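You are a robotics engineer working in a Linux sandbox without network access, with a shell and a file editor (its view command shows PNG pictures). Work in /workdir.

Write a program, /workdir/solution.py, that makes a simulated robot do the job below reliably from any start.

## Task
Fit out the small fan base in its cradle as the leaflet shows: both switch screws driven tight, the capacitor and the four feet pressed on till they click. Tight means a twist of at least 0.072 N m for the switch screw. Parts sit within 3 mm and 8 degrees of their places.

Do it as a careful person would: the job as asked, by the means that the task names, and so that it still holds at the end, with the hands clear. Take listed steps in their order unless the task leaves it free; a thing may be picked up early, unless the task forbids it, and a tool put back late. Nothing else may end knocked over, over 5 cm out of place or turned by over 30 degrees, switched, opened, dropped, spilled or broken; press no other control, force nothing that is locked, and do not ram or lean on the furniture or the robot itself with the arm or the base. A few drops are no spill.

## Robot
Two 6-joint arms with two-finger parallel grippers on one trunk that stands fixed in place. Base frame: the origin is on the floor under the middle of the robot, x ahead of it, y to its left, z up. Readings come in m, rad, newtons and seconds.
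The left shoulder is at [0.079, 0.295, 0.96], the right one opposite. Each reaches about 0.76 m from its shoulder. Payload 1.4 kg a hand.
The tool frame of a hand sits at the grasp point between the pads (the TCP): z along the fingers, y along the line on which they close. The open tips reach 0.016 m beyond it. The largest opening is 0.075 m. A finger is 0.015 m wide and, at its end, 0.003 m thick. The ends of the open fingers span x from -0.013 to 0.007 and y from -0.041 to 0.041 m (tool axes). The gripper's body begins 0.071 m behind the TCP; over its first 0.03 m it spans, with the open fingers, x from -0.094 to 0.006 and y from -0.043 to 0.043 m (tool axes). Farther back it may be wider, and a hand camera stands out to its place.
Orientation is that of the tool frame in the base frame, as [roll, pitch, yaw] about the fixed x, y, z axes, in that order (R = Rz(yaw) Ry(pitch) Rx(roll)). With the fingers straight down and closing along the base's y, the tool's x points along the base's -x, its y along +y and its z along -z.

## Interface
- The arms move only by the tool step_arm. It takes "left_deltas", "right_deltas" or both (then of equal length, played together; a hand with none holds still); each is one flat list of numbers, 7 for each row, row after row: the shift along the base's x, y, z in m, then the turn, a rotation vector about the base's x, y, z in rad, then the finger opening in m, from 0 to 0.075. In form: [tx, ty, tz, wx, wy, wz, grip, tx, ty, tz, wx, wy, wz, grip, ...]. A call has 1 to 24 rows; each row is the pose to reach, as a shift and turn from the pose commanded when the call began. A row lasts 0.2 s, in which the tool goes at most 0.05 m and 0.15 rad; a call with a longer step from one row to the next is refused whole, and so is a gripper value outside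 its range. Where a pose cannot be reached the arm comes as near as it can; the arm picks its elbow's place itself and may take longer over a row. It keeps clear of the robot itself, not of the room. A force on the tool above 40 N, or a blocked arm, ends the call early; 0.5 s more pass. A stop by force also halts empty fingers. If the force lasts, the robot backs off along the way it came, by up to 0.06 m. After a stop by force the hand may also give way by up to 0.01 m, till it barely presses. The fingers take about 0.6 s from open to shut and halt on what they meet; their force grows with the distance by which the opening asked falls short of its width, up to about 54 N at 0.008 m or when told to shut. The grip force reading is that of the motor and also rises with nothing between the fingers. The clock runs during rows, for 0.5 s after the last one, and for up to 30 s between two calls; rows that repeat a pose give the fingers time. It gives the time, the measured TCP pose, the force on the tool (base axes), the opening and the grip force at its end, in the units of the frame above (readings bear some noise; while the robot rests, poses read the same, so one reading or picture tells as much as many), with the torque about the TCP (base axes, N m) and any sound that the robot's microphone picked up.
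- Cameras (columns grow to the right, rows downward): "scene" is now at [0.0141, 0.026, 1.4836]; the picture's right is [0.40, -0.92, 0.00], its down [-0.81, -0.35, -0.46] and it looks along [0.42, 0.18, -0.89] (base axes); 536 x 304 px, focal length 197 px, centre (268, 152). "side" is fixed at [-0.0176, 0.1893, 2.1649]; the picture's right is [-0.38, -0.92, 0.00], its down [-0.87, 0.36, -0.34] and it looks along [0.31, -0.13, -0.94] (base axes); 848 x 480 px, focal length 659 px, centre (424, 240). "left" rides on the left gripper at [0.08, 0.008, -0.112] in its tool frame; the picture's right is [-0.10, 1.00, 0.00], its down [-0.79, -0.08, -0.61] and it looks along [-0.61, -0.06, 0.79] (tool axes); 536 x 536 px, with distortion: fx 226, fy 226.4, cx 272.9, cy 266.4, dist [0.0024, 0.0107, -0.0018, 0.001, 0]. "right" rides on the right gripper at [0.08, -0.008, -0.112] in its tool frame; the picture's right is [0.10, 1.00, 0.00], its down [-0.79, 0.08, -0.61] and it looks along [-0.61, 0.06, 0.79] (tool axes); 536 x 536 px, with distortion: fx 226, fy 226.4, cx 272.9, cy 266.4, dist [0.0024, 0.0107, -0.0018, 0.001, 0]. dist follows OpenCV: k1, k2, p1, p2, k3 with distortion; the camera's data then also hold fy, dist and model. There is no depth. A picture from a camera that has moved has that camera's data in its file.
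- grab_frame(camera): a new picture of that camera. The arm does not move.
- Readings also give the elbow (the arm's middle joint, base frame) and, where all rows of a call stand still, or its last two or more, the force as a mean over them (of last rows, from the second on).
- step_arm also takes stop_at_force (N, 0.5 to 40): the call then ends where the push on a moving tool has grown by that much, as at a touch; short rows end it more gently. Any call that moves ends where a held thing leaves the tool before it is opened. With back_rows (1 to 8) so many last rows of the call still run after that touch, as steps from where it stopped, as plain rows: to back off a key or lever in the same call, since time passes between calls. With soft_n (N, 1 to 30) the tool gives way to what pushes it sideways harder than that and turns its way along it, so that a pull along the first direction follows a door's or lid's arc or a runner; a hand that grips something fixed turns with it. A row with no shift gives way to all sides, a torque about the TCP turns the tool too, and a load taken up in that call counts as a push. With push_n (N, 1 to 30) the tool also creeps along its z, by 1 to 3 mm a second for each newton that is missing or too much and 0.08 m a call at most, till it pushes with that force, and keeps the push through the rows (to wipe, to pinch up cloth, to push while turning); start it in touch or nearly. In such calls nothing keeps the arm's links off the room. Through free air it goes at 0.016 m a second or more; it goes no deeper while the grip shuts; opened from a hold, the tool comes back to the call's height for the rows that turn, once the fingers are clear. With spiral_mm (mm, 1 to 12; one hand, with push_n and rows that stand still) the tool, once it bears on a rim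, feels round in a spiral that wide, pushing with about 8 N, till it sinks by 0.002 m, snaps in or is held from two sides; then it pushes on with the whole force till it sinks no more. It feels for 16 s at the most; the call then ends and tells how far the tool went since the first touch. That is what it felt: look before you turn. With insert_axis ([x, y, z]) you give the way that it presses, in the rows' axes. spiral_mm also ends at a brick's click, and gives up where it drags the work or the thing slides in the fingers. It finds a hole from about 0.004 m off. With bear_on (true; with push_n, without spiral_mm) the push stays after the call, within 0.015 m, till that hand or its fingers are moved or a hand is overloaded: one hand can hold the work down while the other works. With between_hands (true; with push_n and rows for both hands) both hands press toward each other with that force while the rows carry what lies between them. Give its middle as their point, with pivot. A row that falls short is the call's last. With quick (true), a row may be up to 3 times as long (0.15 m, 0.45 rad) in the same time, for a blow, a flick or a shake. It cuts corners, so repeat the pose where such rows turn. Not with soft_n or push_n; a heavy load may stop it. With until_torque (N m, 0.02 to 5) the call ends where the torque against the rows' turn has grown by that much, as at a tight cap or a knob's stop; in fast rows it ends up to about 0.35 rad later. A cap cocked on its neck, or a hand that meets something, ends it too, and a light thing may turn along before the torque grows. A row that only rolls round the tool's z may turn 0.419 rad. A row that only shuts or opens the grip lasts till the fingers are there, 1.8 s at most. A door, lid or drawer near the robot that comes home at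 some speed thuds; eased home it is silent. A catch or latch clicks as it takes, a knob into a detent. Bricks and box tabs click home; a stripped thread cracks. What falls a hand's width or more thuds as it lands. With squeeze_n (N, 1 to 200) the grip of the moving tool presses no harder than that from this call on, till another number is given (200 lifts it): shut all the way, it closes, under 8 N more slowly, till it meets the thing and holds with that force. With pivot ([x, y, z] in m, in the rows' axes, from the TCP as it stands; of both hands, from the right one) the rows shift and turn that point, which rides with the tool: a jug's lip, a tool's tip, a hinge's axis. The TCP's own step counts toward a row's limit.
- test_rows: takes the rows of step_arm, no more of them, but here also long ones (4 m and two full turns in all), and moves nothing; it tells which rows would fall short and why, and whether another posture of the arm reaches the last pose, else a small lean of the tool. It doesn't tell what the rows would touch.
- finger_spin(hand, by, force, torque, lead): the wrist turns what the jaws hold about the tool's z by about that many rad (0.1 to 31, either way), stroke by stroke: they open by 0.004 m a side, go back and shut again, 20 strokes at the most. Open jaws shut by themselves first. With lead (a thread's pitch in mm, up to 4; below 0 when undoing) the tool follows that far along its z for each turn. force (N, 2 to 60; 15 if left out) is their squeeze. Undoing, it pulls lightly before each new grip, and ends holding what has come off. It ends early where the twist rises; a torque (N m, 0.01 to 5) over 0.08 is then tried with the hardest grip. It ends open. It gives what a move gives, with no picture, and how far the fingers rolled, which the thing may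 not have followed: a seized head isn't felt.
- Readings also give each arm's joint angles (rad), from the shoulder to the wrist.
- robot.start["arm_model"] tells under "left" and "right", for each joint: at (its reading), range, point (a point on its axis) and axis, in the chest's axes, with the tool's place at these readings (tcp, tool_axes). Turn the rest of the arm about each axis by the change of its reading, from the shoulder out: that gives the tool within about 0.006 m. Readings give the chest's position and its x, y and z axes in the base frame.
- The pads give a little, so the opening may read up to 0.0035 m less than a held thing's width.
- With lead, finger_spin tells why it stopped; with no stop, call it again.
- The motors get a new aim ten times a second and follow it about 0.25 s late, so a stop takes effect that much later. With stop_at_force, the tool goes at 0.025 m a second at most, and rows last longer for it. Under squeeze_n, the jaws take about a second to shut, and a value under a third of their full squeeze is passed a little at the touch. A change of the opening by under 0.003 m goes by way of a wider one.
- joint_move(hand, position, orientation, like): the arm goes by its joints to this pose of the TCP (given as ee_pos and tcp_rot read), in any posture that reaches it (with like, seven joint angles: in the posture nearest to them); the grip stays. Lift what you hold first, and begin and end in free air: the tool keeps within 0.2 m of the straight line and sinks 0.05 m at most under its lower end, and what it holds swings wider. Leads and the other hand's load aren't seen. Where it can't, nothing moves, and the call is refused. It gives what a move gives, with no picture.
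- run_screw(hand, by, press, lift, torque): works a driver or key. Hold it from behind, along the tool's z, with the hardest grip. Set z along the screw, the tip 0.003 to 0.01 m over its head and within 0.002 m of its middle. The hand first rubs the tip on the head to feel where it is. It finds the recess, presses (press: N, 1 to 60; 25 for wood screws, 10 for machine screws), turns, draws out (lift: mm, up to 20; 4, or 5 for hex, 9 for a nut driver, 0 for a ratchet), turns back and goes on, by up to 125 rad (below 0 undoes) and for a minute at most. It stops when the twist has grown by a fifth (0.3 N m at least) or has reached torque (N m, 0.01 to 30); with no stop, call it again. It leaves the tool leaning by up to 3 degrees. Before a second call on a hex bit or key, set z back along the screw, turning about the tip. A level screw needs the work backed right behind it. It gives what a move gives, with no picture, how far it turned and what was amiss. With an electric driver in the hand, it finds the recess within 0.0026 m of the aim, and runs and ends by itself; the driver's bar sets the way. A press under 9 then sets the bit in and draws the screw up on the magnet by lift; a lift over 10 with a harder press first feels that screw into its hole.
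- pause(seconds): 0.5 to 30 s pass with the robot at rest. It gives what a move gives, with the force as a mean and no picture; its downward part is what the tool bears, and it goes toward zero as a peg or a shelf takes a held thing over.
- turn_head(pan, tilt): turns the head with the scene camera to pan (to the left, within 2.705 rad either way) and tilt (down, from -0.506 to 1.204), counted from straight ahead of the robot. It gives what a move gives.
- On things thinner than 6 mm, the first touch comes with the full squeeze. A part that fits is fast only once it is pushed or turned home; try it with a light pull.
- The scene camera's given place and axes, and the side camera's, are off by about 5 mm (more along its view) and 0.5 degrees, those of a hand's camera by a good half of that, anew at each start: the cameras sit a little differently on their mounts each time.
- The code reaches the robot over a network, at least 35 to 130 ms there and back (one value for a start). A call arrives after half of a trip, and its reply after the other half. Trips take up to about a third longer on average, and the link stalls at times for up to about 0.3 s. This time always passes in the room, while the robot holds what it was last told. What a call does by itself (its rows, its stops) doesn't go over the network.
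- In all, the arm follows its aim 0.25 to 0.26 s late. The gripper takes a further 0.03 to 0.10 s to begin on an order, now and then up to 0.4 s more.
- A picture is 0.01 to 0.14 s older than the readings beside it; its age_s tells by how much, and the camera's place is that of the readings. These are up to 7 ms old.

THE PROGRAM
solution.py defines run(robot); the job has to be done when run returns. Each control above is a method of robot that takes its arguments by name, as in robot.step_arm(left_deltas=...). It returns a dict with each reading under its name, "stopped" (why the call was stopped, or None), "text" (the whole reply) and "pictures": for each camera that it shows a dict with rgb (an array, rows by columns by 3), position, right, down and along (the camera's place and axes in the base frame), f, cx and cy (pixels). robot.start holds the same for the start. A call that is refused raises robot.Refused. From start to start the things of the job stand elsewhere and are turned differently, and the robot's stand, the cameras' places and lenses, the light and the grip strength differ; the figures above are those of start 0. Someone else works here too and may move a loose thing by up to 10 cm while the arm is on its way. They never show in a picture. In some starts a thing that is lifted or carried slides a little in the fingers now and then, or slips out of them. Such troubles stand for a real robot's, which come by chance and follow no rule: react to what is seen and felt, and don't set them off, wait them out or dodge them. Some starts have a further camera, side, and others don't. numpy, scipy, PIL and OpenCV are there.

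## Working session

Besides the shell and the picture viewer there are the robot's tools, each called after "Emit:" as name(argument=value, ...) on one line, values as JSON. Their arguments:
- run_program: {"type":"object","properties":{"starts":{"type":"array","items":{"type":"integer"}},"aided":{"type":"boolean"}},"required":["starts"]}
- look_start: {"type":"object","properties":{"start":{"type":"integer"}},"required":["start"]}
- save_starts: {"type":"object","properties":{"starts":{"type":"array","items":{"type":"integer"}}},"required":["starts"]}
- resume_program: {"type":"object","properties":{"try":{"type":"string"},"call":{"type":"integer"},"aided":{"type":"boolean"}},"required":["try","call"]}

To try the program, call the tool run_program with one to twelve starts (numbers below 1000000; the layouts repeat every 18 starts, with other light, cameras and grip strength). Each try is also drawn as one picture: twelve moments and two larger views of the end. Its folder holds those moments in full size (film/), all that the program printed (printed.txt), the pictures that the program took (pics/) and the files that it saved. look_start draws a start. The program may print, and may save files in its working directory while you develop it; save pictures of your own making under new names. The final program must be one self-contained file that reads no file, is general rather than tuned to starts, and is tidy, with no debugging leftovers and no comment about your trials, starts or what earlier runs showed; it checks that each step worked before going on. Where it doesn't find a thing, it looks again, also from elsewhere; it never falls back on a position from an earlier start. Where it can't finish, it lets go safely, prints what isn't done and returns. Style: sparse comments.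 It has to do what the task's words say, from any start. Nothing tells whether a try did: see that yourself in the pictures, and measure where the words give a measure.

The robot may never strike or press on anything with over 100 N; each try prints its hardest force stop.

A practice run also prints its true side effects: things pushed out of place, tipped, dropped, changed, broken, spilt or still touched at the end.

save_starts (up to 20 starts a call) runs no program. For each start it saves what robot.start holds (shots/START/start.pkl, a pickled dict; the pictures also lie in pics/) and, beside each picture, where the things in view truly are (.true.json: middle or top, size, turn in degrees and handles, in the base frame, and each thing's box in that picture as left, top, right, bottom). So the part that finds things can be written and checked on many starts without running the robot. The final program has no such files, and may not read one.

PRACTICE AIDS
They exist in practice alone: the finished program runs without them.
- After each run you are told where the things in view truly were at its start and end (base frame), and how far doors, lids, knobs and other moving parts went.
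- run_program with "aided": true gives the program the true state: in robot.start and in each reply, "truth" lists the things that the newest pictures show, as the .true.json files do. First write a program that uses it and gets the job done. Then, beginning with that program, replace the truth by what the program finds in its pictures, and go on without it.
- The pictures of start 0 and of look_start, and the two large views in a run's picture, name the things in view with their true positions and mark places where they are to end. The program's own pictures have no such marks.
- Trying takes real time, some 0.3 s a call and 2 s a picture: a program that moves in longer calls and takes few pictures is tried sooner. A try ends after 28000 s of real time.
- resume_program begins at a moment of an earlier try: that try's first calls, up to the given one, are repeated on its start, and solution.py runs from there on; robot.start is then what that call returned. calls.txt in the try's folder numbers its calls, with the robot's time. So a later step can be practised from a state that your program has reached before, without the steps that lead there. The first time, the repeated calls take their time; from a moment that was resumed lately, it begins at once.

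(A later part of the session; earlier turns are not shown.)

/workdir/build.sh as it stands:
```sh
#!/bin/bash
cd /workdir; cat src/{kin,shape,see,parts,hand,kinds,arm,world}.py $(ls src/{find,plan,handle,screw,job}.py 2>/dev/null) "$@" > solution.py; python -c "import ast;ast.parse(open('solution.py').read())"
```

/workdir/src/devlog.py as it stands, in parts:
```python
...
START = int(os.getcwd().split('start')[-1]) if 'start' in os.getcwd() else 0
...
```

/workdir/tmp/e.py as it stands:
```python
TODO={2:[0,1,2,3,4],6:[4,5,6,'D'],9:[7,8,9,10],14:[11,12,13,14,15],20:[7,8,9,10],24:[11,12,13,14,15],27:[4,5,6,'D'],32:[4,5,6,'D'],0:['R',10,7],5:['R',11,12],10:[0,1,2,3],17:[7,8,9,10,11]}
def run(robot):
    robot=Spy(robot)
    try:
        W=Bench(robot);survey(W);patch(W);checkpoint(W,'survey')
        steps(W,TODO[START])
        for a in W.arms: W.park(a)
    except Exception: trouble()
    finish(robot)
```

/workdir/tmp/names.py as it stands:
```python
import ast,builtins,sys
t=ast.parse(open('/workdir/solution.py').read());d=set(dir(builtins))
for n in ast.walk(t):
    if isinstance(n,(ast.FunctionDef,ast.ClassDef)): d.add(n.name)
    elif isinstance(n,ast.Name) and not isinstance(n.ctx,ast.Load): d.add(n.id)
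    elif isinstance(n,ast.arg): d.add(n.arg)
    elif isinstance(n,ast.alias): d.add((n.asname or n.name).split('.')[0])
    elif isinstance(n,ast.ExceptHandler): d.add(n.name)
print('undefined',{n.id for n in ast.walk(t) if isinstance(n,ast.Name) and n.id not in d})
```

```bash
cd /workdir && python - <<'EOF'
s=open('tmp/e.py').read()
import re
s=re.sub(r"TODO=.*","TODO={0:[4,5,6,11],1:[2,10,11,12,13],3:['B',11,12,13,14,15],4:[0,1,2,3,4],5:[8,9,10,11,12],7:['B',11,12,13,14,15],10:[0,1,2,3,4,10],13:[2,4,5,6,9],2:[4,5,6,'F'],6:[4,5,6,'F'],15:[7,8,9,11,12,13],17:[4,5,6,'D']}",s).replace("TODO[START]","TODO[START%18]")
open('tmp/e.py','w').write(s)
EOF
./build.sh src/devlog.py tmp/e.py; python tmp/names.py
```

```text
undefined {'STATE'}
```

Emit:
run_program(starts=[36,37,39,40,41,43,46,49,56,60,51,53], aided=true)

```text
start 36: the program ran to its end; ended at 495 s after 410 calls; force stops 1, the hardest at 40 N; side effects: none; picture: runs/029_start36/film.png
truly, at the start (base frame, m): red piano key middle [0.424, 0.286, 0.753], turned 80.0 degrees; white piano key middle [0.444, 0.329, 0.753], turned -173.0 degrees; yellow piano key middle [0.444, -0.006, 0.753], turned 131.0 degrees; blue piano key middle [0.397, 0.219, 0.753], turned 142.0 degrees; piano switch middle [0.426, 0.114, 0.751], turned -81.0 degrees; ballast weight middle [0.42, -0.194, 0.749], turned -70.0 degrees; terminal block middle [0.381, -0.061, 0.747], turned 44.0 degrees; cord grommet middle [0.408, 0.442, 0.748], turned 180.0 degrees; vented base plate middle [0.572, 0.422, 0.758], turned -69.0 degrees; switch screw middle [0.695, 0.029, 0.748], turned -19.0 degrees; switch screw middle [0.642, 0.002, 0.748], turned -19.0 degrees; run capacitor middle [0.36, 0.036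, 0.753], turned -83.0 degrees; push-in foot middle [0.652, -0.081, 0.752], turned 26.0 degrees; push-in foot middle [0.405, -0.14, 0.752], turned 92.0 degrees; push-in foot middle [0.445, -0.14, 0.752], turned 106.0 degrees; push-in foot middle [0.45, -0.088, 0.752], turned 71.0 degrees
truly, at the end (base frame, m): red piano key middle [0.424, 0.286, 0.753], turned 80.0 degrees; white piano key middle [0.444, 0.329, 0.753], turned -173.0 degrees; yellow piano key middle [0.444, -0.006, 0.753], turned 131.0 degrees; blue piano key middle [0.397, 0.219, 0.753], turned 142.0 degrees; piano switch middle [0.53, 0.14, 0.804], turned 90.0 degrees; ballast weight middle [0.42, -0.194, 0.749], turned -70.0 degrees; terminal block middle [0.381, -0.061, 0.747], turned 44.0 degrees; cord grommet middle [0.408, 0.442, 0.748], turned 180.0 degrees; vented base plate middle [0.567, 0.427, 0.757], turned -70.0 degrees; run capacitor middle [0.36, 0.036, 0.753], turned -83.0 degrees; push-in foot middle [0.652, -0.081, 0.752], turned 26.0 degrees; push-in foot middle [0.405, -0.14, 0.752], turned 92.0 degrees; push-in foot middle [0.445, -0.14, 0.752], turned 106.0 degrees; push-in foot middle [0.45, -0.088, 0.752], turned 71.0 degrees; plate rest middle [0.575, 0.365, 0.746], turned -90.0 degrees; brass thumb nut middle [0.57, 0.575, 0.745], turned -90.0 degrees
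calls 410 pics 175 t 492.7 cpu 55 MB 196

start 37: the program ran to its end; ended at 695 s after 704 calls; force stops 0; side effects: none; picture: runs/029_start37/film.png
truly, at the start (base frame, m): red piano key middle [0.413, 0.35, 0.753], turned 64.0 degrees; white piano key middle [0.422, 0.197, 0.753], turned 118.0 degrees; yellow piano key middle [0.571, 0.272, 0.753], turned -116.0 degrees; blue piano key middle [0.363, 0.134, 0.753], turned -63.0 degrees; piano switch middle [0.394, 0.075, 0.751], turned -174.0 degrees; ballast weight middle [0.379, -0.046, 0.749], turned -136.0 degrees; terminal block middle [0.522, -0.189, 0.747], turned 178.0 degrees; cord grommet middle [0.661, 0.269, 0.748], turned 14.0 degrees; vented base plate middle [0.546, 0.43, 0.757], turned 102.0 degrees; switch screw middle [0.432, -0.037, 0.748], turned -21.0 degrees; switch screw middle [0.357, -0.161, 0.748], turned -177.0 degrees; run capacitor middle [0.651, -0.05, 0.753], turned -106.0 degrees; push-in foot middle [0.376, 0.289, 0.752], turned 122.0 degrees; push-in foot middle [0.425, -0.131, 0.752], turned 118.0 degrees; push-in foot middle [0.433, -0.201, 0.752], turned 71.0 degrees; push-in foot middle [0.453, 0.018, 0.752], turned -120.0 degrees
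truly, at the end (base frame, m): red piano key middle [0.413, 0.35, 0.753], turned 64.0 degrees; white piano key middle [0.422, 0.197, 0.753], turned 118.0 degrees; yellow piano key middle [0.531, 0.128, 0.78], turned -90.0 degrees; blue piano key middle [0.363, 0.134, 0.753], turned -63.0 degrees; piano switch middle [0.394, 0.075, 0.751], turned -174.0 degrees; ballast weight middle [0.379, -0.046, 0.749], turned -136.0 degrees; terminal block middle [0.522, -0.189, 0.747], turned 178.0 degrees; cord grommet middle [0.639, 0.14, 0.809], turned -90.0 degrees; vented base plate middle [0.566, 0.14, 0.823], turned -90.0 degrees; run capacitor middle [0.651, -0.05, 0.753], turned -106.0 degrees; push-in foot middle [0.376, 0.289, 0.752], turned 122.0 degrees; push-in foot middle [0.621, 0.221, 0.82], turned 118.0 degrees; push-in foot middle [0.622, 0.059, 0.82], turned 65.0 degrees; push-in foot middle [0.453, 0.018, 0.752], turned -120.0 degrees; motor rotor middle [0.44, 0.67, 0.805], turned -90.0 degrees; brass thumb nut middle [0.405, 0.575, 0.745], turned -95.0 degrees
calls 704 pics 307 t 695.0 cpu 50 MB 190

start 39: the program ran to its end; ended at 2042 s after 1923 calls; force stops 0; side effects: none; picture: runs/029_start39/film.png
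truly, at the start (base frame, m): red piano key middle [0.298, 0.251, 0.753], turned 95.0 degrees; white piano key middle [0.307, 0.197, 0.753], turned -82.0 degrees; yellow piano key middle [0.325, -0.027, 0.753], turned -177.0 degrees; blue piano key middle [0.32, 0.145, 0.753], turned 89.0 degrees; piano switch middle [0.392, 0.007, 0.751], turned -81.0 degrees; ballast weight middle [0.599, -0.039, 0.749], turned -23.0 degrees; terminal block middle [0.38, -0.175, 0.747], turned 23.0 degrees; cord grommet middle [0.317, 0.407, 0.748], turned -38.0 degrees; vented base plate middle [0.493, 0.448, 0.755], turned 123.0 degrees; switch screw middle [0.324, -0.189, 0.748], turned 158.0 degrees; run capacitor middle [0.333, -0.115, 0.753], turned -46.0 degrees; push-in foot middle [0.618, 0.076, 0.752], turned 57.0 degrees; push-in foot middle [0.607, -0.105, 0.752], turned -174.0 degrees; push-in foot middle [0.318, 0.039, 0.752], turned -156.0 degrees; push-in foot middle [0.468, -0.194, 0.752], turned 149.0 degrees; small fan base middle [0.515, 0.14, 0.787], turned -90.0 degrees
truly, at the end (base frame, m): red piano key middle [0.298, 0.251, 0.753], turned 95.0 degrees; white piano key middle [0.307, 0.197, 0.753], turned -82.0 degrees; yellow piano key middle [0.329, -0.03, 0.753], turned 179.0 degrees; blue piano key middle [0.32, 0.145, 0.753], turned 89.0 degrees; piano switch middle [0.392, 0.007, 0.751], turned -81.0 degrees; ballast weight middle [0.599, -0.039, 0.749], turned -23.0 degrees; terminal block middle [0.38, -0.175, 0.747], turned 23.0 degrees; cord grommet middle [0.317, 0.407, 0.748], turned -38.0 degrees; vented base plate middle [0.515, 0.139, 0.823], turned 90.0 degrees; switch screw middle [0.542, -0.041, 0.748], turned -126.0 degrees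; run capacitor middle [0.333, -0.115, 0.753], turned -46.0 degrees; push-in foot middle [0.571, 0.22, 0.82], turned -103.0 degrees; push-in foot middle [0.459, 0.22, 0.82], turned -87.0 degrees; push-in foot middle [0.571, 0.058, 0.82], turned -111.0 degrees; push-in foot middle [0.459, 0.058, 0.82], turned -46.0 degrees; motor rotor middle [0.39, 0.67, 0.805], turned -90.0 degrees
calls 1923 pics 833 t 2042.4 cpu 197 MB 217

start 40: the program ran to its end; ended at 332 s after 256 calls; force stops 0; side effects: none; picture: runs/029_start40/film.png
truly, at the start (base frame, m): red piano key middle [0.646, 0.252, 0.753], turned 4.0 degrees; white piano key middle [0.42, 0.396, 0.753], turned -124.0 degrees; yellow piano key middle [0.631, 0.076, 0.753], turned 22.0 degrees; blue piano key middle [0.296, 0.191, 0.753], turned -41.0 degrees; piano switch middle [0.392, 0.127, 0.751], turned 84.0 degrees; ballast weight middle [0.561, -0.06, 0.749], turned -170.0 degrees; terminal block middle [0.361, -0.157, 0.747], turned -112.0 degrees; cord grommet middle [0.315, 0.372, 0.748], turned -44.0 degrees; vented base plate middle [0.553, 0.364, 0.758], turned 1.0 degrees; switch screw middle [0.388, -0.224, 0.748], turned -117.0 degrees; switch screw middle [0.313, -0.138, 0.748], turned 140.0 degrees; run capacitor middle [0.389, -0.071, 0.753], turned -11.0 degrees; push-in foot middle [0.385, -0.016, 0.752], turned -21.0 degrees; push-in foot middle [0.305, 0.071, 0.752], turned 106.0 degrees; push-in foot middle [0.595, 0.007, 0.752], turned -16.0 degrees; push-in foot middle [0.635, 0.016, 0.752], turned 102.0 degrees
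truly, at the end (base frame, m): red piano key middle [0.48, 0.173, 0.78], turned -90.0 degrees; white piano key middle [0.48, 0.152, 0.78], turned -90.0 degrees; yellow piano key middle [0.626, 0.002, 0.752], turned 55.0 degrees; blue piano key middle [0.48, 0.108, 0.78], turned 90.0 degrees; piano switch middle [0.48, 0.141, 0.804], turned -90.0 degrees; ballast weight middle [0.561, -0.06, 0.749], turned -170.0 degrees; terminal block middle [0.361, -0.157, 0.747], turned -112.0 degrees; cord grommet middle [0.315, 0.372, 0.748], turned -44.0 degrees; vented base plate middle [0.553, 0.364, 0.758], turned 1.0 degrees; run capacitor middle [0.389, -0.071, 0.753], turned -11.0 degrees; push-in foot middle [0.385, -0.016, 0.752], turned -21.0 degrees; push-in foot middle [0.305, 0.071, 0.752], turned 106.0 degrees; push-in foot middle [0.595, 0.007, 0.752], turned -16.0 degrees; push-in foot middle [0.661, 0.005, 0.754], turned 26.0 degrees; motor rotor middle [0.39, 0.67, 0.805], turned -90.0 degrees; rocker switch middle [0.37, -0.468, 0.755], turned -95.0 degrees
calls 256 pics 107 t 331.9 cpu 31 MB 184

start 41: the program ran to its end; ended at 567 s after 520 calls; force stops 1, the hardest at 40 N; side effects: none; picture: runs/029_start41/film.png
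truly, at the start (base frame, m): red piano key middle [0.506, 0.254, 0.753], turned 124.0 degrees; white piano key middle [0.49, 0.091, 0.753], turned 10.0 degrees; yellow piano key middle [0.49, 0.342, 0.753], turned 132.0 degrees; blue piano key middle [0.413, 0.096, 0.753], turned 68.0 degrees; piano switch middle [0.456, -0.043, 0.751], turned -93.0 degrees; ballast weight middle [0.672, -0.138, 0.749], turned 15.0 degrees; terminal block middle [0.739, -0.114, 0.747], turned 70.0 degrees; cord grommet middle [0.575, 0.178, 0.748], turned -82.0 degrees; vented base plate middle [0.631, 0.324, 0.757], turned -104.0 degrees; switch screw middle [0.503, -0.053, 0.748], turned -37.0 degrees; switch screw middle [0.409, -0.004, 0.748], turned 78.0 degrees; run capacitor middle [0.469, -0.198, 0.753], turned -96.0 degrees; push-in foot middle [0.423, -0.166, 0.752], turned 76.0 degrees; push-in foot middle [0.489, -0.317, 0.752], turned 5.0 degrees; push-in foot middle [0.434, -0.296, 0.752], turned -3.0 degrees; push-in foot middle [0.525, -0.264, 0.752], turned -104.0 degrees
truly, at the end (base frame, m): red piano key middle [0.507, 0.189, 0.753], turned 129.0 degrees; white piano key middle [0.49, 0.091, 0.753], turned 10.0 degrees; yellow piano key middle [0.494, 0.338, 0.753], turned 131.0 degrees; blue piano key middle [0.413, 0.096, 0.753], turned 68.0 degrees; piano switch middle [0.456, -0.043, 0.751], turned -93.0 degrees; ballast weight middle [0.633, 0.096, 0.788], turned 90.0 degrees; terminal block middle [0.621, 0.049, 0.786], turned 89.0 degrees; cord grommet middle [0.689, 0.041, 0.809], turned 90.0 degrees; vented base plate middle [0.637, 0.32, 0.758], turned -103.0 degrees; run capacitor middle [0.469, -0.198, 0.753], turned -96.0 degrees; push-in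 foot middle [0.671, 0.122, 0.82], turned 77.0 degrees; push-in foot middle [0.489, -0.317, 0.752], turned 5.0 degrees; push-in foot middle [0.434, -0.296, 0.752], turned -3.0 degrees; push-in foot middle [0.525, -0.264, 0.752], turned -104.0 degrees; black bearing cap middle [0.405, 0.58, 0.745], turned -93.0 degrees; motor rotor middle [0.49, 0.57, 0.805], turned -90.0 degrees
calls 520 pics 224 t 567.0 cpu 45 MB 192

start 43: the program ran to its end; ended at 513 s after 411 calls; force stops 0; side effects: none; picture: runs/029_start43/film.png
truly, at the start (base frame, m): red piano key middle [0.48, 0.19, 0.753], turned 59.0 degrees; white piano key middle [0.496, 0.32, 0.753], turned 17.0 degrees; yellow piano key middle [0.405, 0.006, 0.753], turned -47.0 degrees; blue piano key middle [0.406, 0.376, 0.753], turned -66.0 degrees; piano switch middle [0.457, 0.027, 0.751], turned -84.0 degrees; ballast weight middle [0.692, -0.054, 0.749], turned -2.0 degrees; terminal block middle [0.511, -0.066, 0.747], turned 55.0 degrees; cord grommet middle [0.433, 0.176, 0.748], turned -18.0 degrees; vented base plate middle [0.633, 0.397, 0.758], turned -104.0 degrees; switch screw middle [0.38, 0.117, 0.748], turned -125.0 degrees; switch screw middle [0.397, -0.04, 0.748], turned -150.0 degrees; run capacitor middle [0.472, -0.219, 0.753], turned 81.0 degrees; push-in foot middle [0.456, -0.082, 0.752], turned -31.0 degrees; push-in foot middle [0.739, -0.009, 0.752], turned 105.0 degrees; push-in foot middle [0.684, -0.013, 0.748], turned 56.0 degrees; push-in foot middle [0.683, -0.175, 0.75], turned 119.0 degrees
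truly, at the end (base frame, m): red piano key middle [0.485, 0.193, 0.753], turned 59.0 degrees; white piano key middle [0.504, 0.318, 0.753], turned 18.0 degrees; yellow piano key middle [0.405, 0.006, 0.753], turned -47.0 degrees; blue piano key middle [0.406, 0.376, 0.753], turned -66.0 degrees; piano switch middle [0.457, 0.027, 0.751], turned -84.0 degrees; ballast weight middle [0.692, -0.054, 0.749], turned -2.0 degrees; terminal block middle [0.511, -0.066, 0.747], turned 55.0 degrees; cord grommet middle [0.432, 0.173, 0.75], turned -15.0 degrees; vented base plate middle [0.436, 0.24, 0.762], turned -96.0 degrees; switch screw middle [0.38, 0.117, 0.748], turned -125.0 degrees; run capacitor middle [0.472, -0.219, 0.753], turned 81.0 degrees; push-in foot middle [0.456, -0.082, 0.752], turned -31.0 degrees; push-in foot middle [0.751, 0.027, 0.752], turned -147.0 degrees; push-in foot middle [0.691, -0.009, 0.748], turned 54.0 degrees; push-in foot middle [0.683, -0.175, 0.75], turned 119.0 degrees; small fan base middle [0.615, 0.141, 0.787], turned -90.0 degrees
calls 411 pics 163 t 504.3 cpu 52 MB 196

start 46: the program ran to its end; ended at 527 s after 487 calls; force stops 0; side effects: none; picture: runs/029_start46/film.png
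truly, at the start (base frame, m): red piano key middle [0.513, 0.042, 0.753], turned 90.0 degrees; white piano key middle [0.514, 0.319, 0.753], turned -73.0 degrees; yellow piano key middle [0.436, -0.188, 0.753], turned 144.0 degrees; blue piano key middle [0.418, 0.291, 0.753], turned 11.0 degrees; piano switch middle [0.465, 0.025, 0.751], turned -94.0 degrees; ballast weight middle [0.68, -0.083, 0.749], turned 120.0 degrees; terminal block middle [0.497, -0.079, 0.747], turned -141.0 degrees; cord grommet middle [0.459, 0.241, 0.748], turned 0.0 degrees; vented base plate middle [0.656, 0.363, 0.758], turned -76.0 degrees; switch screw middle [0.389, -0.209, 0.748], turned -66.0 degrees; switch screw middle [0.49, -0.131, 0.748], turned 28.0 degrees; run capacitor middle [0.406, 0.024, 0.753], turned 88.0 degrees; push-in foot middle [0.554, -0.04, 0.752], turned 137.0 degrees; push-in foot middle [0.489, -0.181, 0.752], turned 176.0 degrees; push-in foot middle [0.418, -0.088, 0.752], turned -146.0 degrees; push-in foot middle [0.571, -0.242, 0.752], turned 107.0 degrees
truly, at the end (base frame, m): red piano key middle [0.581, 0.123, 0.78], turned 90.0 degrees; white piano key middle [0.581, 0.102, 0.78], turned -90.0 degrees; yellow piano key middle [0.581, 0.08, 0.78], turned 90.0 degrees; blue piano key middle [0.581, 0.058, 0.78], turned -90.0 degrees; piano switch middle [0.581, 0.091, 0.804], turned -91.0 degrees; ballast weight middle [0.68, -0.083, 0.749], turned 120.0 degrees; terminal block middle [0.497, -0.079, 0.747], turned -141.0 degrees; cord grommet middle [0.689, 0.09, 0.809], turned 89.0 degrees; vented base plate middle [0.656, 0.363, 0.758], turned -76.0 degrees; run capacitor middle [0.406, 0.024, 0.753], turned 88.0 degrees; push-in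 foot middle [0.554, -0.04, 0.752], turned 137.0 degrees; push-in foot middle [0.489, -0.181, 0.752], turned 176.0 degrees; push-in foot middle [0.418, -0.088, 0.752], turned -146.0 degrees; push-in foot middle [0.571, -0.242, 0.752], turned 107.0 degrees; black bearing cap middle [0.405, 0.63, 0.745], turned -93.0 degrees; motor rotor middle [0.49, 0.62, 0.805], turned -90.0 degrees
calls 487 pics 205 t 526.8 cpu 53 MB 191

start 49: the program ran to its end; ended at 1129 s after 872 calls; force stops 3, the hardest at 40 N; side effects: none; picture: runs/029_start49/film.png
truly, at the start (base frame, m): red piano key middle [0.465, 0.442, 0.753], turned -52.0 degrees; white piano key middle [0.483, 0.17, 0.753], turned 56.0 degrees; yellow piano key middle [0.713, 0.278, 0.753], turned -75.0 degrees; blue piano key middle [0.547, 0.276, 0.753], turned -44.0 degrees; piano switch middle [0.474, 0.062, 0.751], turned -86.0 degrees; ballast weight middle [0.721, -0.022, 0.749], turned -72.0 degrees; terminal block middle [0.443, -0.116, 0.747], turned 3.0 degrees; cord grommet middle [0.466, 0.382, 0.748], turned 26.0 degrees; vented base plate middle [0.608, 0.396, 0.758], turned 9.0 degrees; switch screw middle [0.533, -0.201, 0.748], turned -90.0 degrees; run capacitor middle [0.381, 0.169, 0.753], turned 45.0 degrees; push-in foot middle [0.491, 0.256, 0.752], turned 46.0 degrees; push-in foot middle [0.667, -0.014, 0.752], turned -26.0 degrees; push-in foot middle [0.453, -0.156, 0.752], turned -151.0 degrees; push-in foot middle [0.405, 0.019, 0.752], turned -19.0 degrees; parts block middle [0.58, -0.085, 0.75], turned -90.0 degrees
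truly, at the end (base frame, m): red piano key middle [0.465, 0.442, 0.753], turned -52.0 degrees; white piano key middle [0.483, 0.17, 0.753], turned 56.0 degrees; yellow piano key middle [0.632, 0.13, 0.792], turned -86.0 degrees; blue piano key middle [0.547, 0.276, 0.753], turned -44.0 degrees; piano switch middle [0.627, 0.14, 0.816], turned -86.0 degrees; ballast weight middle [0.76, 0.003, 0.749], turned -177.0 degrees; terminal block middle [0.443, -0.116, 0.747], turned 3.0 degrees; cord grommet middle [0.466, 0.382, 0.748], turned 26.0 degrees; vented base plate middle [0.608, 0.396, 0.758], turned 9.0 degrees; switch screw middle [0.533, -0.201, 0.748], turned -90.0 degrees; run capacitor middle [0.381, 0.169, 0.753], turned 45.0 degrees; push-in foot middle [0.491, 0.256, 0.752], turned 46.0 degrees; push-in foot middle [0.652, -0.023, 0.75], turned -61.0 degrees; push-in foot middle [0.453, -0.156, 0.752], turned -151.0 degrees; rocker switch middle [0.47, -0.468, 0.755], turned -95.0 degrees; black bearing cap middle [0.405, 0.68, 0.745], turned -93.0 degrees
calls 872 pics 388 t 1129.4 cpu 99 MB 218

start 56: the program ran to its end; ended at 1194 s after 1142 calls; force stops 0; side effects: none; picture: runs/029_start56/film.png
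truly, at the start (base frame, m): red piano key middle [0.333, 0.214, 0.753], turned 179.0 degrees; white piano key middle [0.138, 0.537, 0.753], turned -44.0 degrees; yellow piano key middle [0.176, 0.432, 0.753], turned 179.0 degrees; blue piano key middle [0.303, 0.35, 0.753], turned 175.0 degrees; piano switch middle [0.402, 0.262, 0.751], turned -45.0 degrees; ballast weight middle [0.609, 0.367, 0.749], turned -165.0 degrees; terminal block middle [0.559, 0.103, 0.747], turned 112.0 degrees; cord grommet middle [0.309, 0.486, 0.748], turned 149.0 degrees; vented base plate middle [0.248, 0.639, 0.757], turned 67.0 degrees; switch screw middle [0.421, 0.134, 0.748], turned 177.0 degrees; switch screw middle [0.503, 0.24, 0.748], turned -69.0 degrees; run capacitor middle [0.506, 0.179, 0.753], turned -127.0 degrees; push-in foot middle [0.534, 0.509, 0.752], turned -157.0 degrees; push-in foot middle [0.481, 0.568, 0.752], turned -120.0 degrees; push-in foot middle [0.655, 0.331, 0.752], turned -86.0 degrees; push-in foot middle [0.488, 0.098, 0.752], turned 150.0 degrees
truly, at the end (base frame, m): red piano key middle [0.333, 0.214, 0.753], turned 179.0 degrees; yellow piano key middle [0.176, 0.432, 0.753], turned 179.0 degrees; blue piano key middle [0.303, 0.35, 0.753], turned 175.0 degrees; piano switch middle [0.409, 0.394, 0.824], turned -41.0 degrees; ballast weight middle [0.609, 0.367, 0.749], turned -165.0 degrees; terminal block middle [0.559, 0.103, 0.747], turned 112.0 degrees; cord grommet middle [0.309, 0.486, 0.748], turned 149.0 degrees; vented base plate middle [0.251, 0.626, 0.759], turned 62.0 degrees; switch screw middle [0.361, 0.433, 0.818], turned -68.0 degrees; switch screw middle [0.454, 0.354, 0.812], turned -47.0 degrees; run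 capacitor middle [0.506, 0.179, 0.753], turned -127.0 degrees; push-in foot middle [0.534, 0.509, 0.752], turned -157.0 degrees; push-in foot middle [0.481, 0.568, 0.752], turned -120.0 degrees; push-in foot middle [0.655, 0.331, 0.752], turned -86.0 degrees; push-in foot middle [0.488, 0.098, 0.752], turned 150.0 degrees; yellow cross screwdriver middle [0.294, 0.544, 0.759], turned -148.0 degrees
calls 1142 pics 514 t 1194.2 cpu 60 MB 198

start 60: the program ran to its end; ended at 1111 s after 972 calls; force stops 0; side effects: fb driver on the floor; picture: runs/029_start60/film.png
truly, at the start (base frame, m): red piano key middle [0.33, 0.33, 0.753], turned 94.0 degrees; white piano key middle [0.387, 0.284, 0.753], turned 12.0 degrees; yellow piano key middle [0.395, -0.018, 0.753], turned -93.0 degrees; blue piano key middle [0.621, 0.332, 0.753], turned 20.0 degrees; piano switch middle [0.369, 0.44, 0.751], turned 83.0 degrees; ballast weight middle [0.402, -0.11, 0.749], turned -96.0 degrees; terminal block middle [0.482, -0.132, 0.747], turned -21.0 degrees; cord grommet middle [0.392, 0.214, 0.748], turned 76.0 degrees; vented base plate middle [0.554, 0.496, 0.755], turned 95.0 degrees; switch screw middle [0.542, -0.064, 0.748], turned 177.0 degrees; run capacitor middle [0.331, -0.047, 0.753], turned 36.0 degrees; push-in foot middle [0.296, 0.275, 0.752], turned -99.0 degrees; push-in foot middle [0.328, -0.197, 0.752], turned -99.0 degrees; push-in foot middle [0.367, 0.142, 0.752], turned 110.0 degrees; push-in foot middle [0.556, 0.029, 0.752], turned -19.0 degrees; small fan base middle [0.515, 0.19, 0.787], turned -90.0 degrees
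truly, at the end (base frame, m): red piano key middle [0.33, 0.33, 0.753], turned 94.0 degrees; white piano key middle [0.387, 0.284, 0.753], turned 12.0 degrees; yellow piano key middle [0.395, -0.018, 0.753], turned -93.0 degrees; blue piano key middle [0.621, 0.332, 0.753], turned 20.0 degrees; piano switch middle [0.454, 0.195, 0.822], turned -85.0 degrees; ballast weight middle [0.402, -0.11, 0.749], turned -96.0 degrees; terminal block middle [0.482, -0.132, 0.747], turned -21.0 degrees; cord grommet middle [0.392, 0.214, 0.748], turned 76.0 degrees; vented base plate middle [0.554, 0.496, 0.755], turned 95.0 degrees; run capacitor middle [0.331, -0.047, 0.753], turned 36.0 degrees; push-in foot middle [0.296, 0.275, 0.752], turned -99.0 degrees; push-in foot middle [0.328, -0.197, 0.752], turned -99.0 degrees; push-in foot middle [0.367, 0.142, 0.752], turned 110.0 degrees; push-in foot middle [0.556, 0.029, 0.752], turned -19.0 degrees; brass thumb nut middle [0.355, 0.625, 0.745], turned -95.0 degrees; motor rotor middle [0.39, 0.72, 0.805], turned -90.0 degrees
calls 972 pics 421 t 1110.5 cpu 79 MB 191

start 51: the program ran to its end; ended at 898 s after 881 calls; force stops 0; side effects: none; picture: runs/029_start51/film.png
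truly, at the start (base frame, m): red piano key middle [0.396, 0.07, 0.753], turned -163.0 degrees; white piano key middle [0.389, 0.308, 0.753], turned 48.0 degrees; yellow piano key middle [0.397, -0.015, 0.753], turned 110.0 degrees; blue piano key middle [0.38, 0.368, 0.753], turned -143.0 degrees; piano switch middle [0.401, 0.153, 0.751], turned -20.0 degrees; ballast weight middle [0.685, 0.12, 0.749], turned -80.0 degrees; terminal block middle [0.428, -0.097, 0.747], turned -90.0 degrees; cord grommet middle [0.449, 0.323, 0.748], turned -32.0 degrees; vented base plate middle [0.589, 0.382, 0.758], turned 171.0 degrees; switch screw middle [0.495, -0.193, 0.748], turned -154.0 degrees; switch screw middle [0.344, -0.045, 0.748], turned 35.0 degrees; run capacitor middle [0.396, -0.186, 0.753], turned 15.0 degrees; push-in foot middle [0.654, -0.07, 0.752], turned -162.0 degrees; push-in foot middle [0.543, -0.205, 0.752], turned -117.0 degrees; push-in foot middle [0.438, 0.07, 0.752], turned -132.0 degrees; push-in foot middle [0.61, -0.025, 0.752], turned -28.0 degrees
truly, at the end (base frame, m): red piano key middle [0.396, 0.07, 0.753], turned -163.0 degrees; white piano key middle [0.389, 0.308, 0.753], turned 48.0 degrees; yellow piano key middle [0.397, -0.015, 0.753], turned 110.0 degrees; blue piano key middle [0.38, 0.368, 0.753], turned -143.0 degrees; piano switch middle [0.401, 0.153, 0.751], turned -20.0 degrees; ballast weight middle [0.685, 0.12, 0.749], turned -80.0 degrees; terminal block middle [0.571, 0.148, 0.786], turned -90.0 degrees; cord grommet middle [0.449, 0.323, 0.748], turned -32.0 degrees; vented base plate middle [0.565, 0.14, 0.823], turned 90.0 degrees; run capacitor middle [0.583, 0.093, 0.792], turned 90.0 degrees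; push-in foot middle [0.622, 0.059, 0.82], turned -162.0 degrees; push-in foot middle [0.543, -0.205, 0.752], turned -117.0 degrees; push-in foot middle [0.438, 0.07, 0.752], turned -132.0 degrees; push-in foot middle [0.621, 0.221, 0.82], turned 19.0 degrees; motor rotor middle [0.44, 0.67, 0.805], turned -90.0 degrees; rocker switch middle [0.42, -0.468, 0.755], turned -95.0 degrees
calls 881 pics 415 t 897.8 cpu 80 MB 200

start 53: the program ran to its end; ended at 934 s after 766 calls; force stops 0; side effects: none; picture: runs/029_start53/film.png
truly, at the start (base frame, m): red piano key middle [0.414, 0.36, 0.753], turned 26.0 degrees; white piano key middle [0.421, 0.065, 0.753], turned -130.0 degrees; yellow piano key middle [0.466, 0.302, 0.753], turned -177.0 degrees; blue piano key middle [0.351, 0.14, 0.753], turned -55.0 degrees; piano switch middle [0.395, -0.063, 0.751], turned 82.0 degrees; ballast weight middle [0.646, -0.154, 0.749], turned -179.0 degrees; terminal block middle [0.596, -0.114, 0.747], turned 98.0 degrees; cord grommet middle [0.419, 0.167, 0.748], turned 84.0 degrees; vented base plate middle [0.602, 0.277, 0.758], turned 66.0 degrees; switch screw middle [0.435, 0.166, 0.748], turned 65.0 degrees; switch screw middle [0.475, -0.087, 0.743], turned -170.0 degrees; run capacitor middle [0.568, -0.296, 0.753], turned 141.0 degrees; push-in foot middle [0.449, -0.156, 0.752], turned 12.0 degrees; push-in foot middle [0.448, -0.117, 0.752], turned -171.0 degrees; push-in foot middle [0.45, -0.26, 0.752], turned -140.0 degrees; push-in foot middle [0.378, -0.285, 0.752], turned 160.0 degrees
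truly, at the end (base frame, m): red piano key middle [0.414, 0.36, 0.753], turned 26.0 degrees; white piano key middle [0.424, 0.099, 0.753], turned -114.0 degrees; yellow piano key middle [0.466, 0.302, 0.753], turned -177.0 degrees; blue piano key middle [0.351, 0.14, 0.753], turned -55.0 degrees; piano switch middle [0.531, 0.04, 0.804], turned 90.0 degrees; ballast weight middle [0.646, -0.154, 0.749], turned -179.0 degrees; terminal block middle [0.596, -0.114, 0.747], turned 98.0 degrees; cord grommet middle [0.418, 0.167, 0.748], turned 84.0 degrees; vented base plate middle [0.602, 0.277, 0.758], turned 66.0 degrees; switch screw middle [0.531, 0.102, 0.796], turned -82.0 degrees; run capacitor middle [0.568, -0.296, 0.753], turned 141.0 degrees; push-in foot middle [0.449, -0.156, 0.752], turned 12.0 degrees; push-in foot middle [0.448, -0.117, 0.752], turned -171.0 degrees; push-in foot middle [0.45, -0.26, 0.752], turned -140.0 degrees; push-in foot middle [0.378, -0.285, 0.752], turned 160.0 degrees; motor rotor middle [0.44, 0.57, 0.805], turned -90.0 degrees
calls 766 pics 332 t 934.4 cpu 85 MB 193
```

```bash
cd /workdir; cat > tmp/sm.sh <<'EOF'
#!/bin/bash
for d in runs/$1_start*; do echo "== ${d#*start} (L$(( ${d#*start} % 18 )))"; grep -E "PATCH|move |IN |EXC|Error|STEP|DROPPED|BLOCK|badly|longer|not arr|SLID|TIGHT|!!.*(orce|lock|thud|crack)|no base" $d/log.txt | sed -E 's/ None 0.0 ?//; s/ real .*//; s/attempt //; s/cost //' | awk '{printf "%s %s", $1, ""; $1="";$2=""; printf "%s; ", substr($0,3,70)} END {print ""}'; done
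EOF
chmod +x tmp/sm.sh; tmp/sm.sh 029
```

```text
== 36 (L0)
45 no base in truth; 45 move switch left 0.3 tilt 12; 84 IN switch 0; 88 STEP 4; 88 move screw right 2.7 tilt 56rough; 121 move screw right 4.9 tilt 57rough; 165 move screw right 5.8 tilt 57rough; 210 !! step_arm stopped in row 3 (right hand): the force on the tool passe; 217 move screw right 8.0 tilt 58rough; 225 not arrived [ -25.5 54.6 -265.8 256.8 -54.7 -21.5]; 228 move screw right 11.2 tilt 62rough; 287 move screw right 12.7 tilt 58rough; 289 grip no longer fits; 289 move screw right 12.3 tilt 59rough; 291 grip no longer fits; 291 move screw right 15.0 tilt 71rough; 291 EXC Traceback (most recent call last):; ValueError: iterable argument is empty; 291 STEP 5; 291 EXC ose))), key=lambda p: sum(costs[i][k] for k, i in enumerate(p)) + ; IndexError: index out of range; 291 STEP 6; 291 move plate left 1.8 tilt 17; 317 move plate left 5.1 tilt 46; 327 move plate left 6.8 tilt 17; 337 move plate left 5.1 tilt 12; 364 move plate left 9.6 tilt 57; 384 move plate left 6.6 tilt 35; 386 grip no longer fits; 386 move plate left 11.0 tilt 16; 406 move plate left 5.7 tilt 29; 408 grip no longer fits; 408 move plate left 2.2 tilt 31rough; 409 EXC on.py", line 820, in follow; 409 STEP 11; 410 EXC on.py", line 820, in follow; 
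== 37 (L1)
49 PATCH driver [ 58. -280. 71.] -86.0 1 had [(array([ 61.9, -272.8, 71.9; 49 move yellow key left 1.8 tilt 6; 90 IN yellow key 0; 94 STEP 2; 94 move grommet left 2.4 tilt 31rough; 143 move grommet left 4.2 tilt 3606666666666666667; 172 IN grommet 0; 176 STEP 10; 176 move plate left 1.0 tilt 13; 207 IN plate 0; 211 STEP 11; 211 move foot left 2.0 tilt 30; 241 SLID share 0.81 was 0.51 n 64 [-0.4 -0.1 1.6 -0.8 68.5 0.5]; 296 SLID share 0.83 was 0.50 n 66 [-0. -0.1 1. -1.1 12.2 0.8]; 308 IN foot 4; 312 STEP 12; 312 move foot left 3.0 tilt 36; 340 SLID share 0.84 was 0.53 n 62 [ 0.2 -0. 0.7 0.7 7.2 -0.5]; 361 !! step_arm stopped in row 3 (left hand): the arm was blocked (hand on; 384 !! step_arm stopped in row 3 (left hand): the arm was blocked (hand on; 385 !! step_arm stopped in row 6 (left hand): the arm was blocked (hand on; 410 !! step_arm stopped in row 3 (left hand): the arm was blocked (hand on; 411 !! step_arm stopped in row 6 (left hand): the arm was blocked (hand on; 442 !! step_arm stopped in row 3 (left hand): the arm was blocked (hand on; 443 !! step_arm stopped in row 6 (left hand): the arm was blocked (hand on; 488 !! step_arm stopped in row 3 (left hand): the arm was blocked (hand on; 489 !! step_arm stopped in row 6 (left hand): the arm was blocked (hand on; 506 !! step_arm stopped in row 3 (left hand): the arm was blocked (hand on; 507 !! step_arm stopped in row 6 (left hand): the arm was blocked (hand on; 526 !! step_arm stopped in row 3 (left hand): the arm was blocked (hand on; 527 !! step_arm stopped in row 6 (left hand): the arm was blocked (hand on; 570 !! step_arm stopped in row 3 (left hand): the arm was blocked (hand on; 571 !! step_arm stopped in row 6 (left hand): the arm was blocked (hand on; 588 !! step_arm stopped in row 3 (left hand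): the arm was blocked (hand on; 589 !! step_arm stopped in row 6 (left hand): the arm was blocked (hand on; 622 move foot left 2.7 tilt 36; 649 move foot left 2.9 tilt 36; 699 SLID share 1.00 was 0.33 n 33 [ 0.3 -0.1 0.8 0.7 30.4 -0.8]; 699 IN foot 0; 703 STEP 13; 
== 39 (L3)
54 not arrived [-272.5 -232.2 193.9 18.4 -12.7 450.4]; 56 not arrived [-272.4 -235. 198.8 16. -14. 449.9]; 58 not arrived [-274. -280.5 335.4 -185.7 44.7 12.7]; 60 not arrived [-272.5 -280.3 335.4 -185.9 45. 12.3]; 62 not arrived [-351.5 -79.3 12.9 -47.7 -39.7 513.9]; 64 not arrived [-350.8 -79.1 12.8 -47.6 -37.7 513.9]; 66 not arrived [-352.3 34.3 -270.8 415.6 -12.8 276.1]; 68 not arrived [-350.9 34.3 -269.9 415.4 -13.1 274.9]; 70 not arrived [-463.4 -207.5 182.1 -3.1 -249.5 -239.3]; 72 not arrived [-463.4 -207.5 182.1 -3.1 -249.5 -239.3]; 74 not arrived [ -75.1 -148.4 31. 333.7 276.6 -1965.4]; 76 not arrived [ -74.9 -147. 28.8 334.6 276.7 -1946.7]; 79 not arrived [ 0.5 231.6 -712.7 731.4 229.5 -2729.5]; 81 not arrived [ 2.4 235.8 -729.5 736.7 227.3 -2712. ]; 83 not arrived [-507.2 169.1 -474.7 381. -348.9 67.8]; 85 not arrived [-507.2 169. -474.6 381. -348.6 69.4]; 87 not arrived [-320.2 136.8 -347.9 436.3 -142. 147.5]; 89 not arrived [-320.2 136.8 -347.9 436.3 -142. 147.5]; 92 PATCH foot [103. -64. 12.] 57.0 0 had [(array([-196.5, -101. , 12.1]),; 92 move foot left 6.7 tilt 35rough; 165 move foot left 6.8 tilt 33rough; 219 move foot left 8.1 tilt 33rough; 226 grip no longer fits; 226 move foot left 8.4 tilt 35rough; 283 STEP B; 283 move plate left 0.4 tilt 16; 335 SLID share 0.84 was 0.49 n 180 [ -1. -0.2 1.6 -15. 17.9 -2.8]; 360 IN plate 2; 364 STEP 11; 364 move foot right 9.0 tilt 58rough; 421 move foot left 7.5 tilt 28rough; 431 grip no longer fits; 431 move foot left 9.7 tilt 30rough; 499 move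 foot left 11.1 tilt 42rough; 565 move foot left 11.1 tilt 25rough; 630 move foot right 11.3 tilt 47rough; 688 move foot right 9.3 tilt 39rough; 732 move foot left 1.3 tilt 23; 785 IN foot 0; 789 STEP 12; 789 move foot right 3.2 tilt 42; 818 move foot right 3.2 tilt 42; 824 move foot right 8.4 tilt 36 2 0.0; 852 move foot left 3.1 tilt 36; 873 move foot left 2.1 tilt 30; 888 move foot left 2.1 tilt 30; 917 not arrived [ 3.3 -39.5 -22. 22. -10.4 1.7]; 953 IN foot 0; 957 STEP 13; 957 move foot left 2.8 tilt 48; 963 move foot left 4.7 tilt 36; 1109 SLID share 0.94 was 0.54 n 34 [ -0.3 -0. 0.5 1.2 -35.8 2. ]; 1286 move foot left 1.3 tilt 17; 1510 move foot left 0.3 tilt 12; 1524 move foot left 7.4 tilt 53 2 0.0; 1548 move foot left 2.8 tilt 48; 1642 SLID share 0.82 was 0.40 n 38 [ -1. -0.1 2.1 -1.8 -138.4 -2.8]; 1704 SLID share 0.82 was 0.40 n 38 [ -1.5 -0.1 0.8 -0. -34.1 -0.3]; 1708 SLID share 0.81 was 0.40 n 48 [ 0.1 0.1 -0.8 -1.9 116.8 -1.3]; 1726 SLID share 0.91 was 0.49 n 34 [ -0.8 -0.1 1.4 -1.2 -100.6 -1.6]; 1744 SLID share 0.85 was 0.54 n 48 [ 0.3 0. -0.9 -0.1 93.5 0. ]; 1813 SLID share 0.76 was 0.43 n 54 [-0.7 -0. 0.7 0.4 65. 0.5]; 1820 move foot left 1.3 tilt 17; 1869 IN foot 0; 1873 STEP 14; 1873 move foot right 0.5 tilt 18; 1918 IN foot 0; 1922 STEP 15; 
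== 40 (L4)
41 move red key left 2.3 tilt 32rough; 83 move red key left 0.3 tilt 6; 112 IN red key 0; 116 STEP 0; 116 move white key left 0.3 tilt 12; 141 IN white key 0; 145 STEP 1; 145 move yellow key right 5.4 tilt 37rough; 166 EXC the right arm does not get where it is sent; 167 STEP 2; 167 move blue key left 0.3 tilt 12; 196 IN blue key 0; 200 STEP 3; 200 move switch left 0.3 tilt 12; 251 IN switch 0; 255 STEP 4; 
== 41 (L5)
49 move terminal right 3.8 tilt 55rough; 52 grip no longer fits; 52 move terminal right 4.2 tilt 55rough; 54 grip no longer fits; 54 move terminal right 4.8 tilt 55rough; 85 !! step_arm stopped in row 3 (right hand): the force on the tool passe; 106 move terminal left 2.7 tilt 36; 169 IN terminal 1; 173 STEP 8; 173 move weight right 7.0 tilt 42 0 0.0; 203 move weight left 2.6 tilt 36; 255 IN weight 0; 259 STEP 9; 259 move grommet left 9.2 tilt 12 0 0.0; 304 move grommet left 7.3 tilt 481; 362 IN grommet 1; 366 STEP 10; 366 move plate left 3.5 tilt 43; 378 move plate left 7.4 tilt 38; 390 move plate left 11.3 tilt 55; 421 move plate left 8.8 tilt 26; 433 move plate left 2.2 tilt 5rough; 434 EXC on.py", line 820, in follow; 434 STEP 11; 434 move foot left 3.3 tilt 42; 472 SLID share 0.79 was 0.44 n 82 [ 0.2 -0.1 1.5 -3.9 61.2 3. ]; 515 IN foot 1; 519 STEP 12; 
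== 43 (L7)
58 PATCH plate [ 18. 257. 18.] -104.0 0 had [(array([ 25.9, 259.4, 25. ]); 58 PATCH foot [ 69. -153. 8.] 56.0 58 had [(array([-160.6, -222.6, 12.2]); 58 move foot right 3.1 tilt 59rough; 98 move foot right 4.9 tilt 58rough; 100 grip no longer fits; 100 move foot right 5.4 tilt 59rough; 128 move foot right 6.0 tilt 61rough; 129 not arrived [ -9.7 -42.3 -61.9 97.2 -53. 21.8]; 170 move foot right 2.5 tilt 36rough; 203 move foot right 2.4 tilt 33rough; 226 move foot left 2.7 tilt 45rough; 257 move foot right 3.1 tilt 47rough; 286 STEP B; 286 move plate left 2.2 tilt 30; 300 move plate left 5.7 tilt 29 0 0.0; 331 SLID share 0.79 was 0.15 n 162 [ -1.5 -0.3 3.4 -13.7 -39.2 -7.4]; 341 move plate left 2.2 tilt 30; 345 move plate left 5.0 tilt 6 0 0.0; 359 move plate left 7.3 tilt 43; 369 move plate left 9.0 tilt 7 0 0.0; 377 move plate left 11.4 tilt 36; 387 move plate left 9.0 tilt 12; 408 move plate left 2.3 tilt 30rough; 409 EXC on.py", line 820, in follow; 409 STEP 11; 409 move foot right 7.3 tilt 60rough; 410 EXC on.py", line 820, in follow; 410 STEP 12; 410 EXC ose))), key=lambda p: sum(costs[i][k] for k, i in enumerate(p)) + ; IndexError: index out of range; 410 STEP 13; 410 EXC ose))), key=lambda p: sum(costs[i][k] for k, i in enumerate(p)) + ; IndexError: index out of range; 410 STEP 14; 410 EXC ose))), key=lambda p: sum(costs[i][k] for k, i in enumerate(p)) + ; IndexError: index out of range; 410 STEP 15; 411 EXC on.py", line 820, in follow; 
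== 46 (L10)
46 PATCH foot [ -61. -130. 12.] 137.0 180 had [(array([-126.7, -271.4, 12; 46 move red key left 7.0 tilt 30; 80 IN red key 0; 84 STEP 0; 84 move white key left 2.0 tilt 30; 101 not arrived [ 1.5 -61.4 11.2 10.2 -0.8 -7.1]; 106 SLID share 0.84 was 0.42 n 31 [ 4.6 0.2 4.1 14.8 -156.6 -1.4]; 114 SLID share 0.83 was 0.48 n 76 [ -2.8 0.2 -2.4 10.5 128.7 5.5]; 141 IN white key 1; 145 STEP 1; 145 move yellow key right 4.0 tilt 12 0 0.0; 162 move yellow key left 2.2 tilt 30; 203 IN yellow key 1; 207 STEP 2; 207 move blue key left 7.3 tilt 30; 219 move blue key left 7.6 tilt 30; 264 IN blue key 1; 268 STEP 3; 268 move switch left 7.5 tilt 54; 285 held badly; 299 move switch left 7.5 tilt 54; 320 held badly; 329 move switch left 7.5 tilt 54; 348 held badly; 357 move switch left 7.5 tilt 54; 434 IN switch 2; 438 STEP 4; 438 move grommet left 7.0 tilt 481; 482 IN grommet 0; 486 STEP 10; 
== 49 (L13)
47 PATCH screw [107. -47. 8.] -166.0 0 had [(array([ -82.5, -341.1, 7.9]); 47 move yellow key left 3.1 tilt 41rough; 92 move yellow key left 1.4 tilt 24; 117 IN yellow key 0; 121 STEP 2; 121 move switch left 2.2 tilt 24; 154 IN switch 0; 158 STEP 4; 158 move screw left 15.9 tilt 55rough; 227 move screw left 14.1 tilt 47rough; 233 grip no longer fits; 233 move screw left 15.0 tilt 48rough; 310 move screw left 16.8 tilt 47rough; 385 move screw left 19.3 tilt 55rough; 464 move screw left 17.3 tilt 48rough; 539 move screw left 19.3 tilt 47rough; 628 move screw left 19.9 tilt 54rough; 663 EXC the screw is not to be found; 663 STEP 5; 663 EXC File "solution.py", line 2670, in steps; ValueError: Input operand 0 does not have enough dimensions (has 0, gufunc core wi; 663 STEP 6; 663 move weight right 2.8 tilt 47rough; 665 not arrived [-3. 58.8 13. 1.3 -7.2 -9.4]; 668 grip no longer fits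; 668 move weight right 4.9 tilt 49rough; 672 move weight right 4.3 tilt 47rough; 674 grip no longer fits; 674 move weight right 6.6 tilt 49rough; 679 !! step_arm stopped in row 3 (right hand): the force on the tool passe; 697 move weight right 8.7 tilt 48rough; 708 move weight right 6.6 tilt 58rough; 714 !! step_arm stopped in row 10 (right hand): the force on the tool pass; 714 not arrived [ -85.1 104.7 -88.2 -69.5 -220.3 567.4]; 723 not arrived [-124.8 247.5 -344.9 -151.1 -321.5 -192.5]; 744 move weight right 8.4 tilt 58rough; 754 move weight right 9.3 tilt 57rough; 786 move weight right 12.3 tilt 58rough; 789 grip no longer fits; 789 move weight right 16.3 tilt 59rough; 834 !! step_arm stopped in row 5 (right hand): the force on the tool passe; 834 move weight right 20.0 tilt 59rough; 846 not arrived [-200.4 -145.9 -138.3 223.4 96.4 -340.2]; 870 EXC the weight is not to be found; 870 STEP 9; 
== 51 (L15)
49 move capacitor left 2.1 tilt 30; 78 IN capacitor 0; 82 STEP 7; 82 move terminal left 1.5 tilt 24; 106 IN terminal 0; 110 STEP 8; 110 move weight left 7.2 tilt 40rough; 158 move weight left 9.0 tilt 40rough; 202 move weight left 9.7 tilt 41rough; 244 move weight left 11.2 tilt 37rough; 293 move weight left 12.8 tilt 42rough; 350 move weight left 12.0 tilt 48rough; 417 move weight left 14.0 tilt 37rough; 483 move weight left 10.8 tilt 25rough; 550 move weight left 12.3 tilt 35rough; 553 grip no longer fits; 553 move weight left 12.1 tilt 39rough; 555 grip no longer fits; 555 move weight left 13.3 tilt 56rough; 623 move weight left 14.8 tilt 42rough; 679 EXC the weight does not go in; 679 STEP 9; 679 move plate left 3.0 tilt 30; 714 SLID share 0.81 was 0.17 n 227 [-1.3 -0. 2.2 -4.1 13.1 -3.1]; 755 IN plate 2; 759 STEP 11; 759 move foot left 3.4 tilt 42; 796 SLID share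 0.89 was 0.56 n 65 [ 0.2 0. 0.9 -3.6 20.2 3.3]; 802 IN foot 0; 806 STEP 12; 806 move foot right 4.2 tilt 48; 875 IN foot 1; 879 STEP 13; 
== 53 (L17)
48 PATCH screw [ -90. -127. 3.] -170.0 78 had [(array([-129.9, 127.7, 8. ; 48 move switch left 1.8 tilt 24; 64 SLID share 0.90 was 0.43 n 175 [-0.8 -0.1 -0. 11.5 54.7 -2.5]; 80 IN switch 0; 84 STEP 4; 84 move screw left 1.3 tilt 0; 107 move screw left 2.4 tilt 6; 127 move screw left 2.9 tilt 0; 133 move screw left 3.6 tilt 34; 154 move screw left 7.7 tilt 16; 160 move screw left 7.5 tilt 52; 210 move screw right 3.8 tilt 17rough; 254 move screw right 8.3 tilt 38 0 0.0; 274 move screw left 9.0 tilt 44 0 0.0; 301 move screw left 1.1 tilt 0; 343 IN screw 0; 347 STEP 5; 347 move screw right 10.2 tilt 44 0 0.0; 373 move screw right 2.4 tilt 24; 551 IN screw 5; 555 STEP 6; 765 STEP D; 
== 56 (L2)
40 move switch left 0.3 tilt 12; 62 IN switch 0; 66 STEP 4; 66 move screw left 1.0 tilt 0; 108 IN screw 0; 112 STEP 5; 112 move screw left 1.1 tilt 0; 379 move screw left 1.0 tilt 0; 413 IN screw 0; 417 STEP 6; 953 TIGHT 25; 954 not arrived [-27.1 8.7 5. 218.1 139.3 -93. ]; 1140 EXC a switch screw is not tight; 1142 !! step_arm heard: thud, thud; 1142 STEP F; 
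== 60 (L6)
45 move switch left 0.3 tilt 12; 71 IN switch 0; 75 STEP 4; 75 move screw left 2.7 tilt 30; 83 move screw left 3.8 tilt 30; 95 move screw left 6.6 tilt 30; 186 IN screw 3; 190 STEP 5; 190 move screw right 2.5 tilt 24; 217 move screw right 1.7 tilt 0; 243 EXC Traceback (most recent call last):; ValueError: domain error; 243 STEP 6; 760 TIGHT 24; 970 EXC a switch screw is not tight; 972 !! step_arm heard: thud, thud; 972 STEP F; 
```

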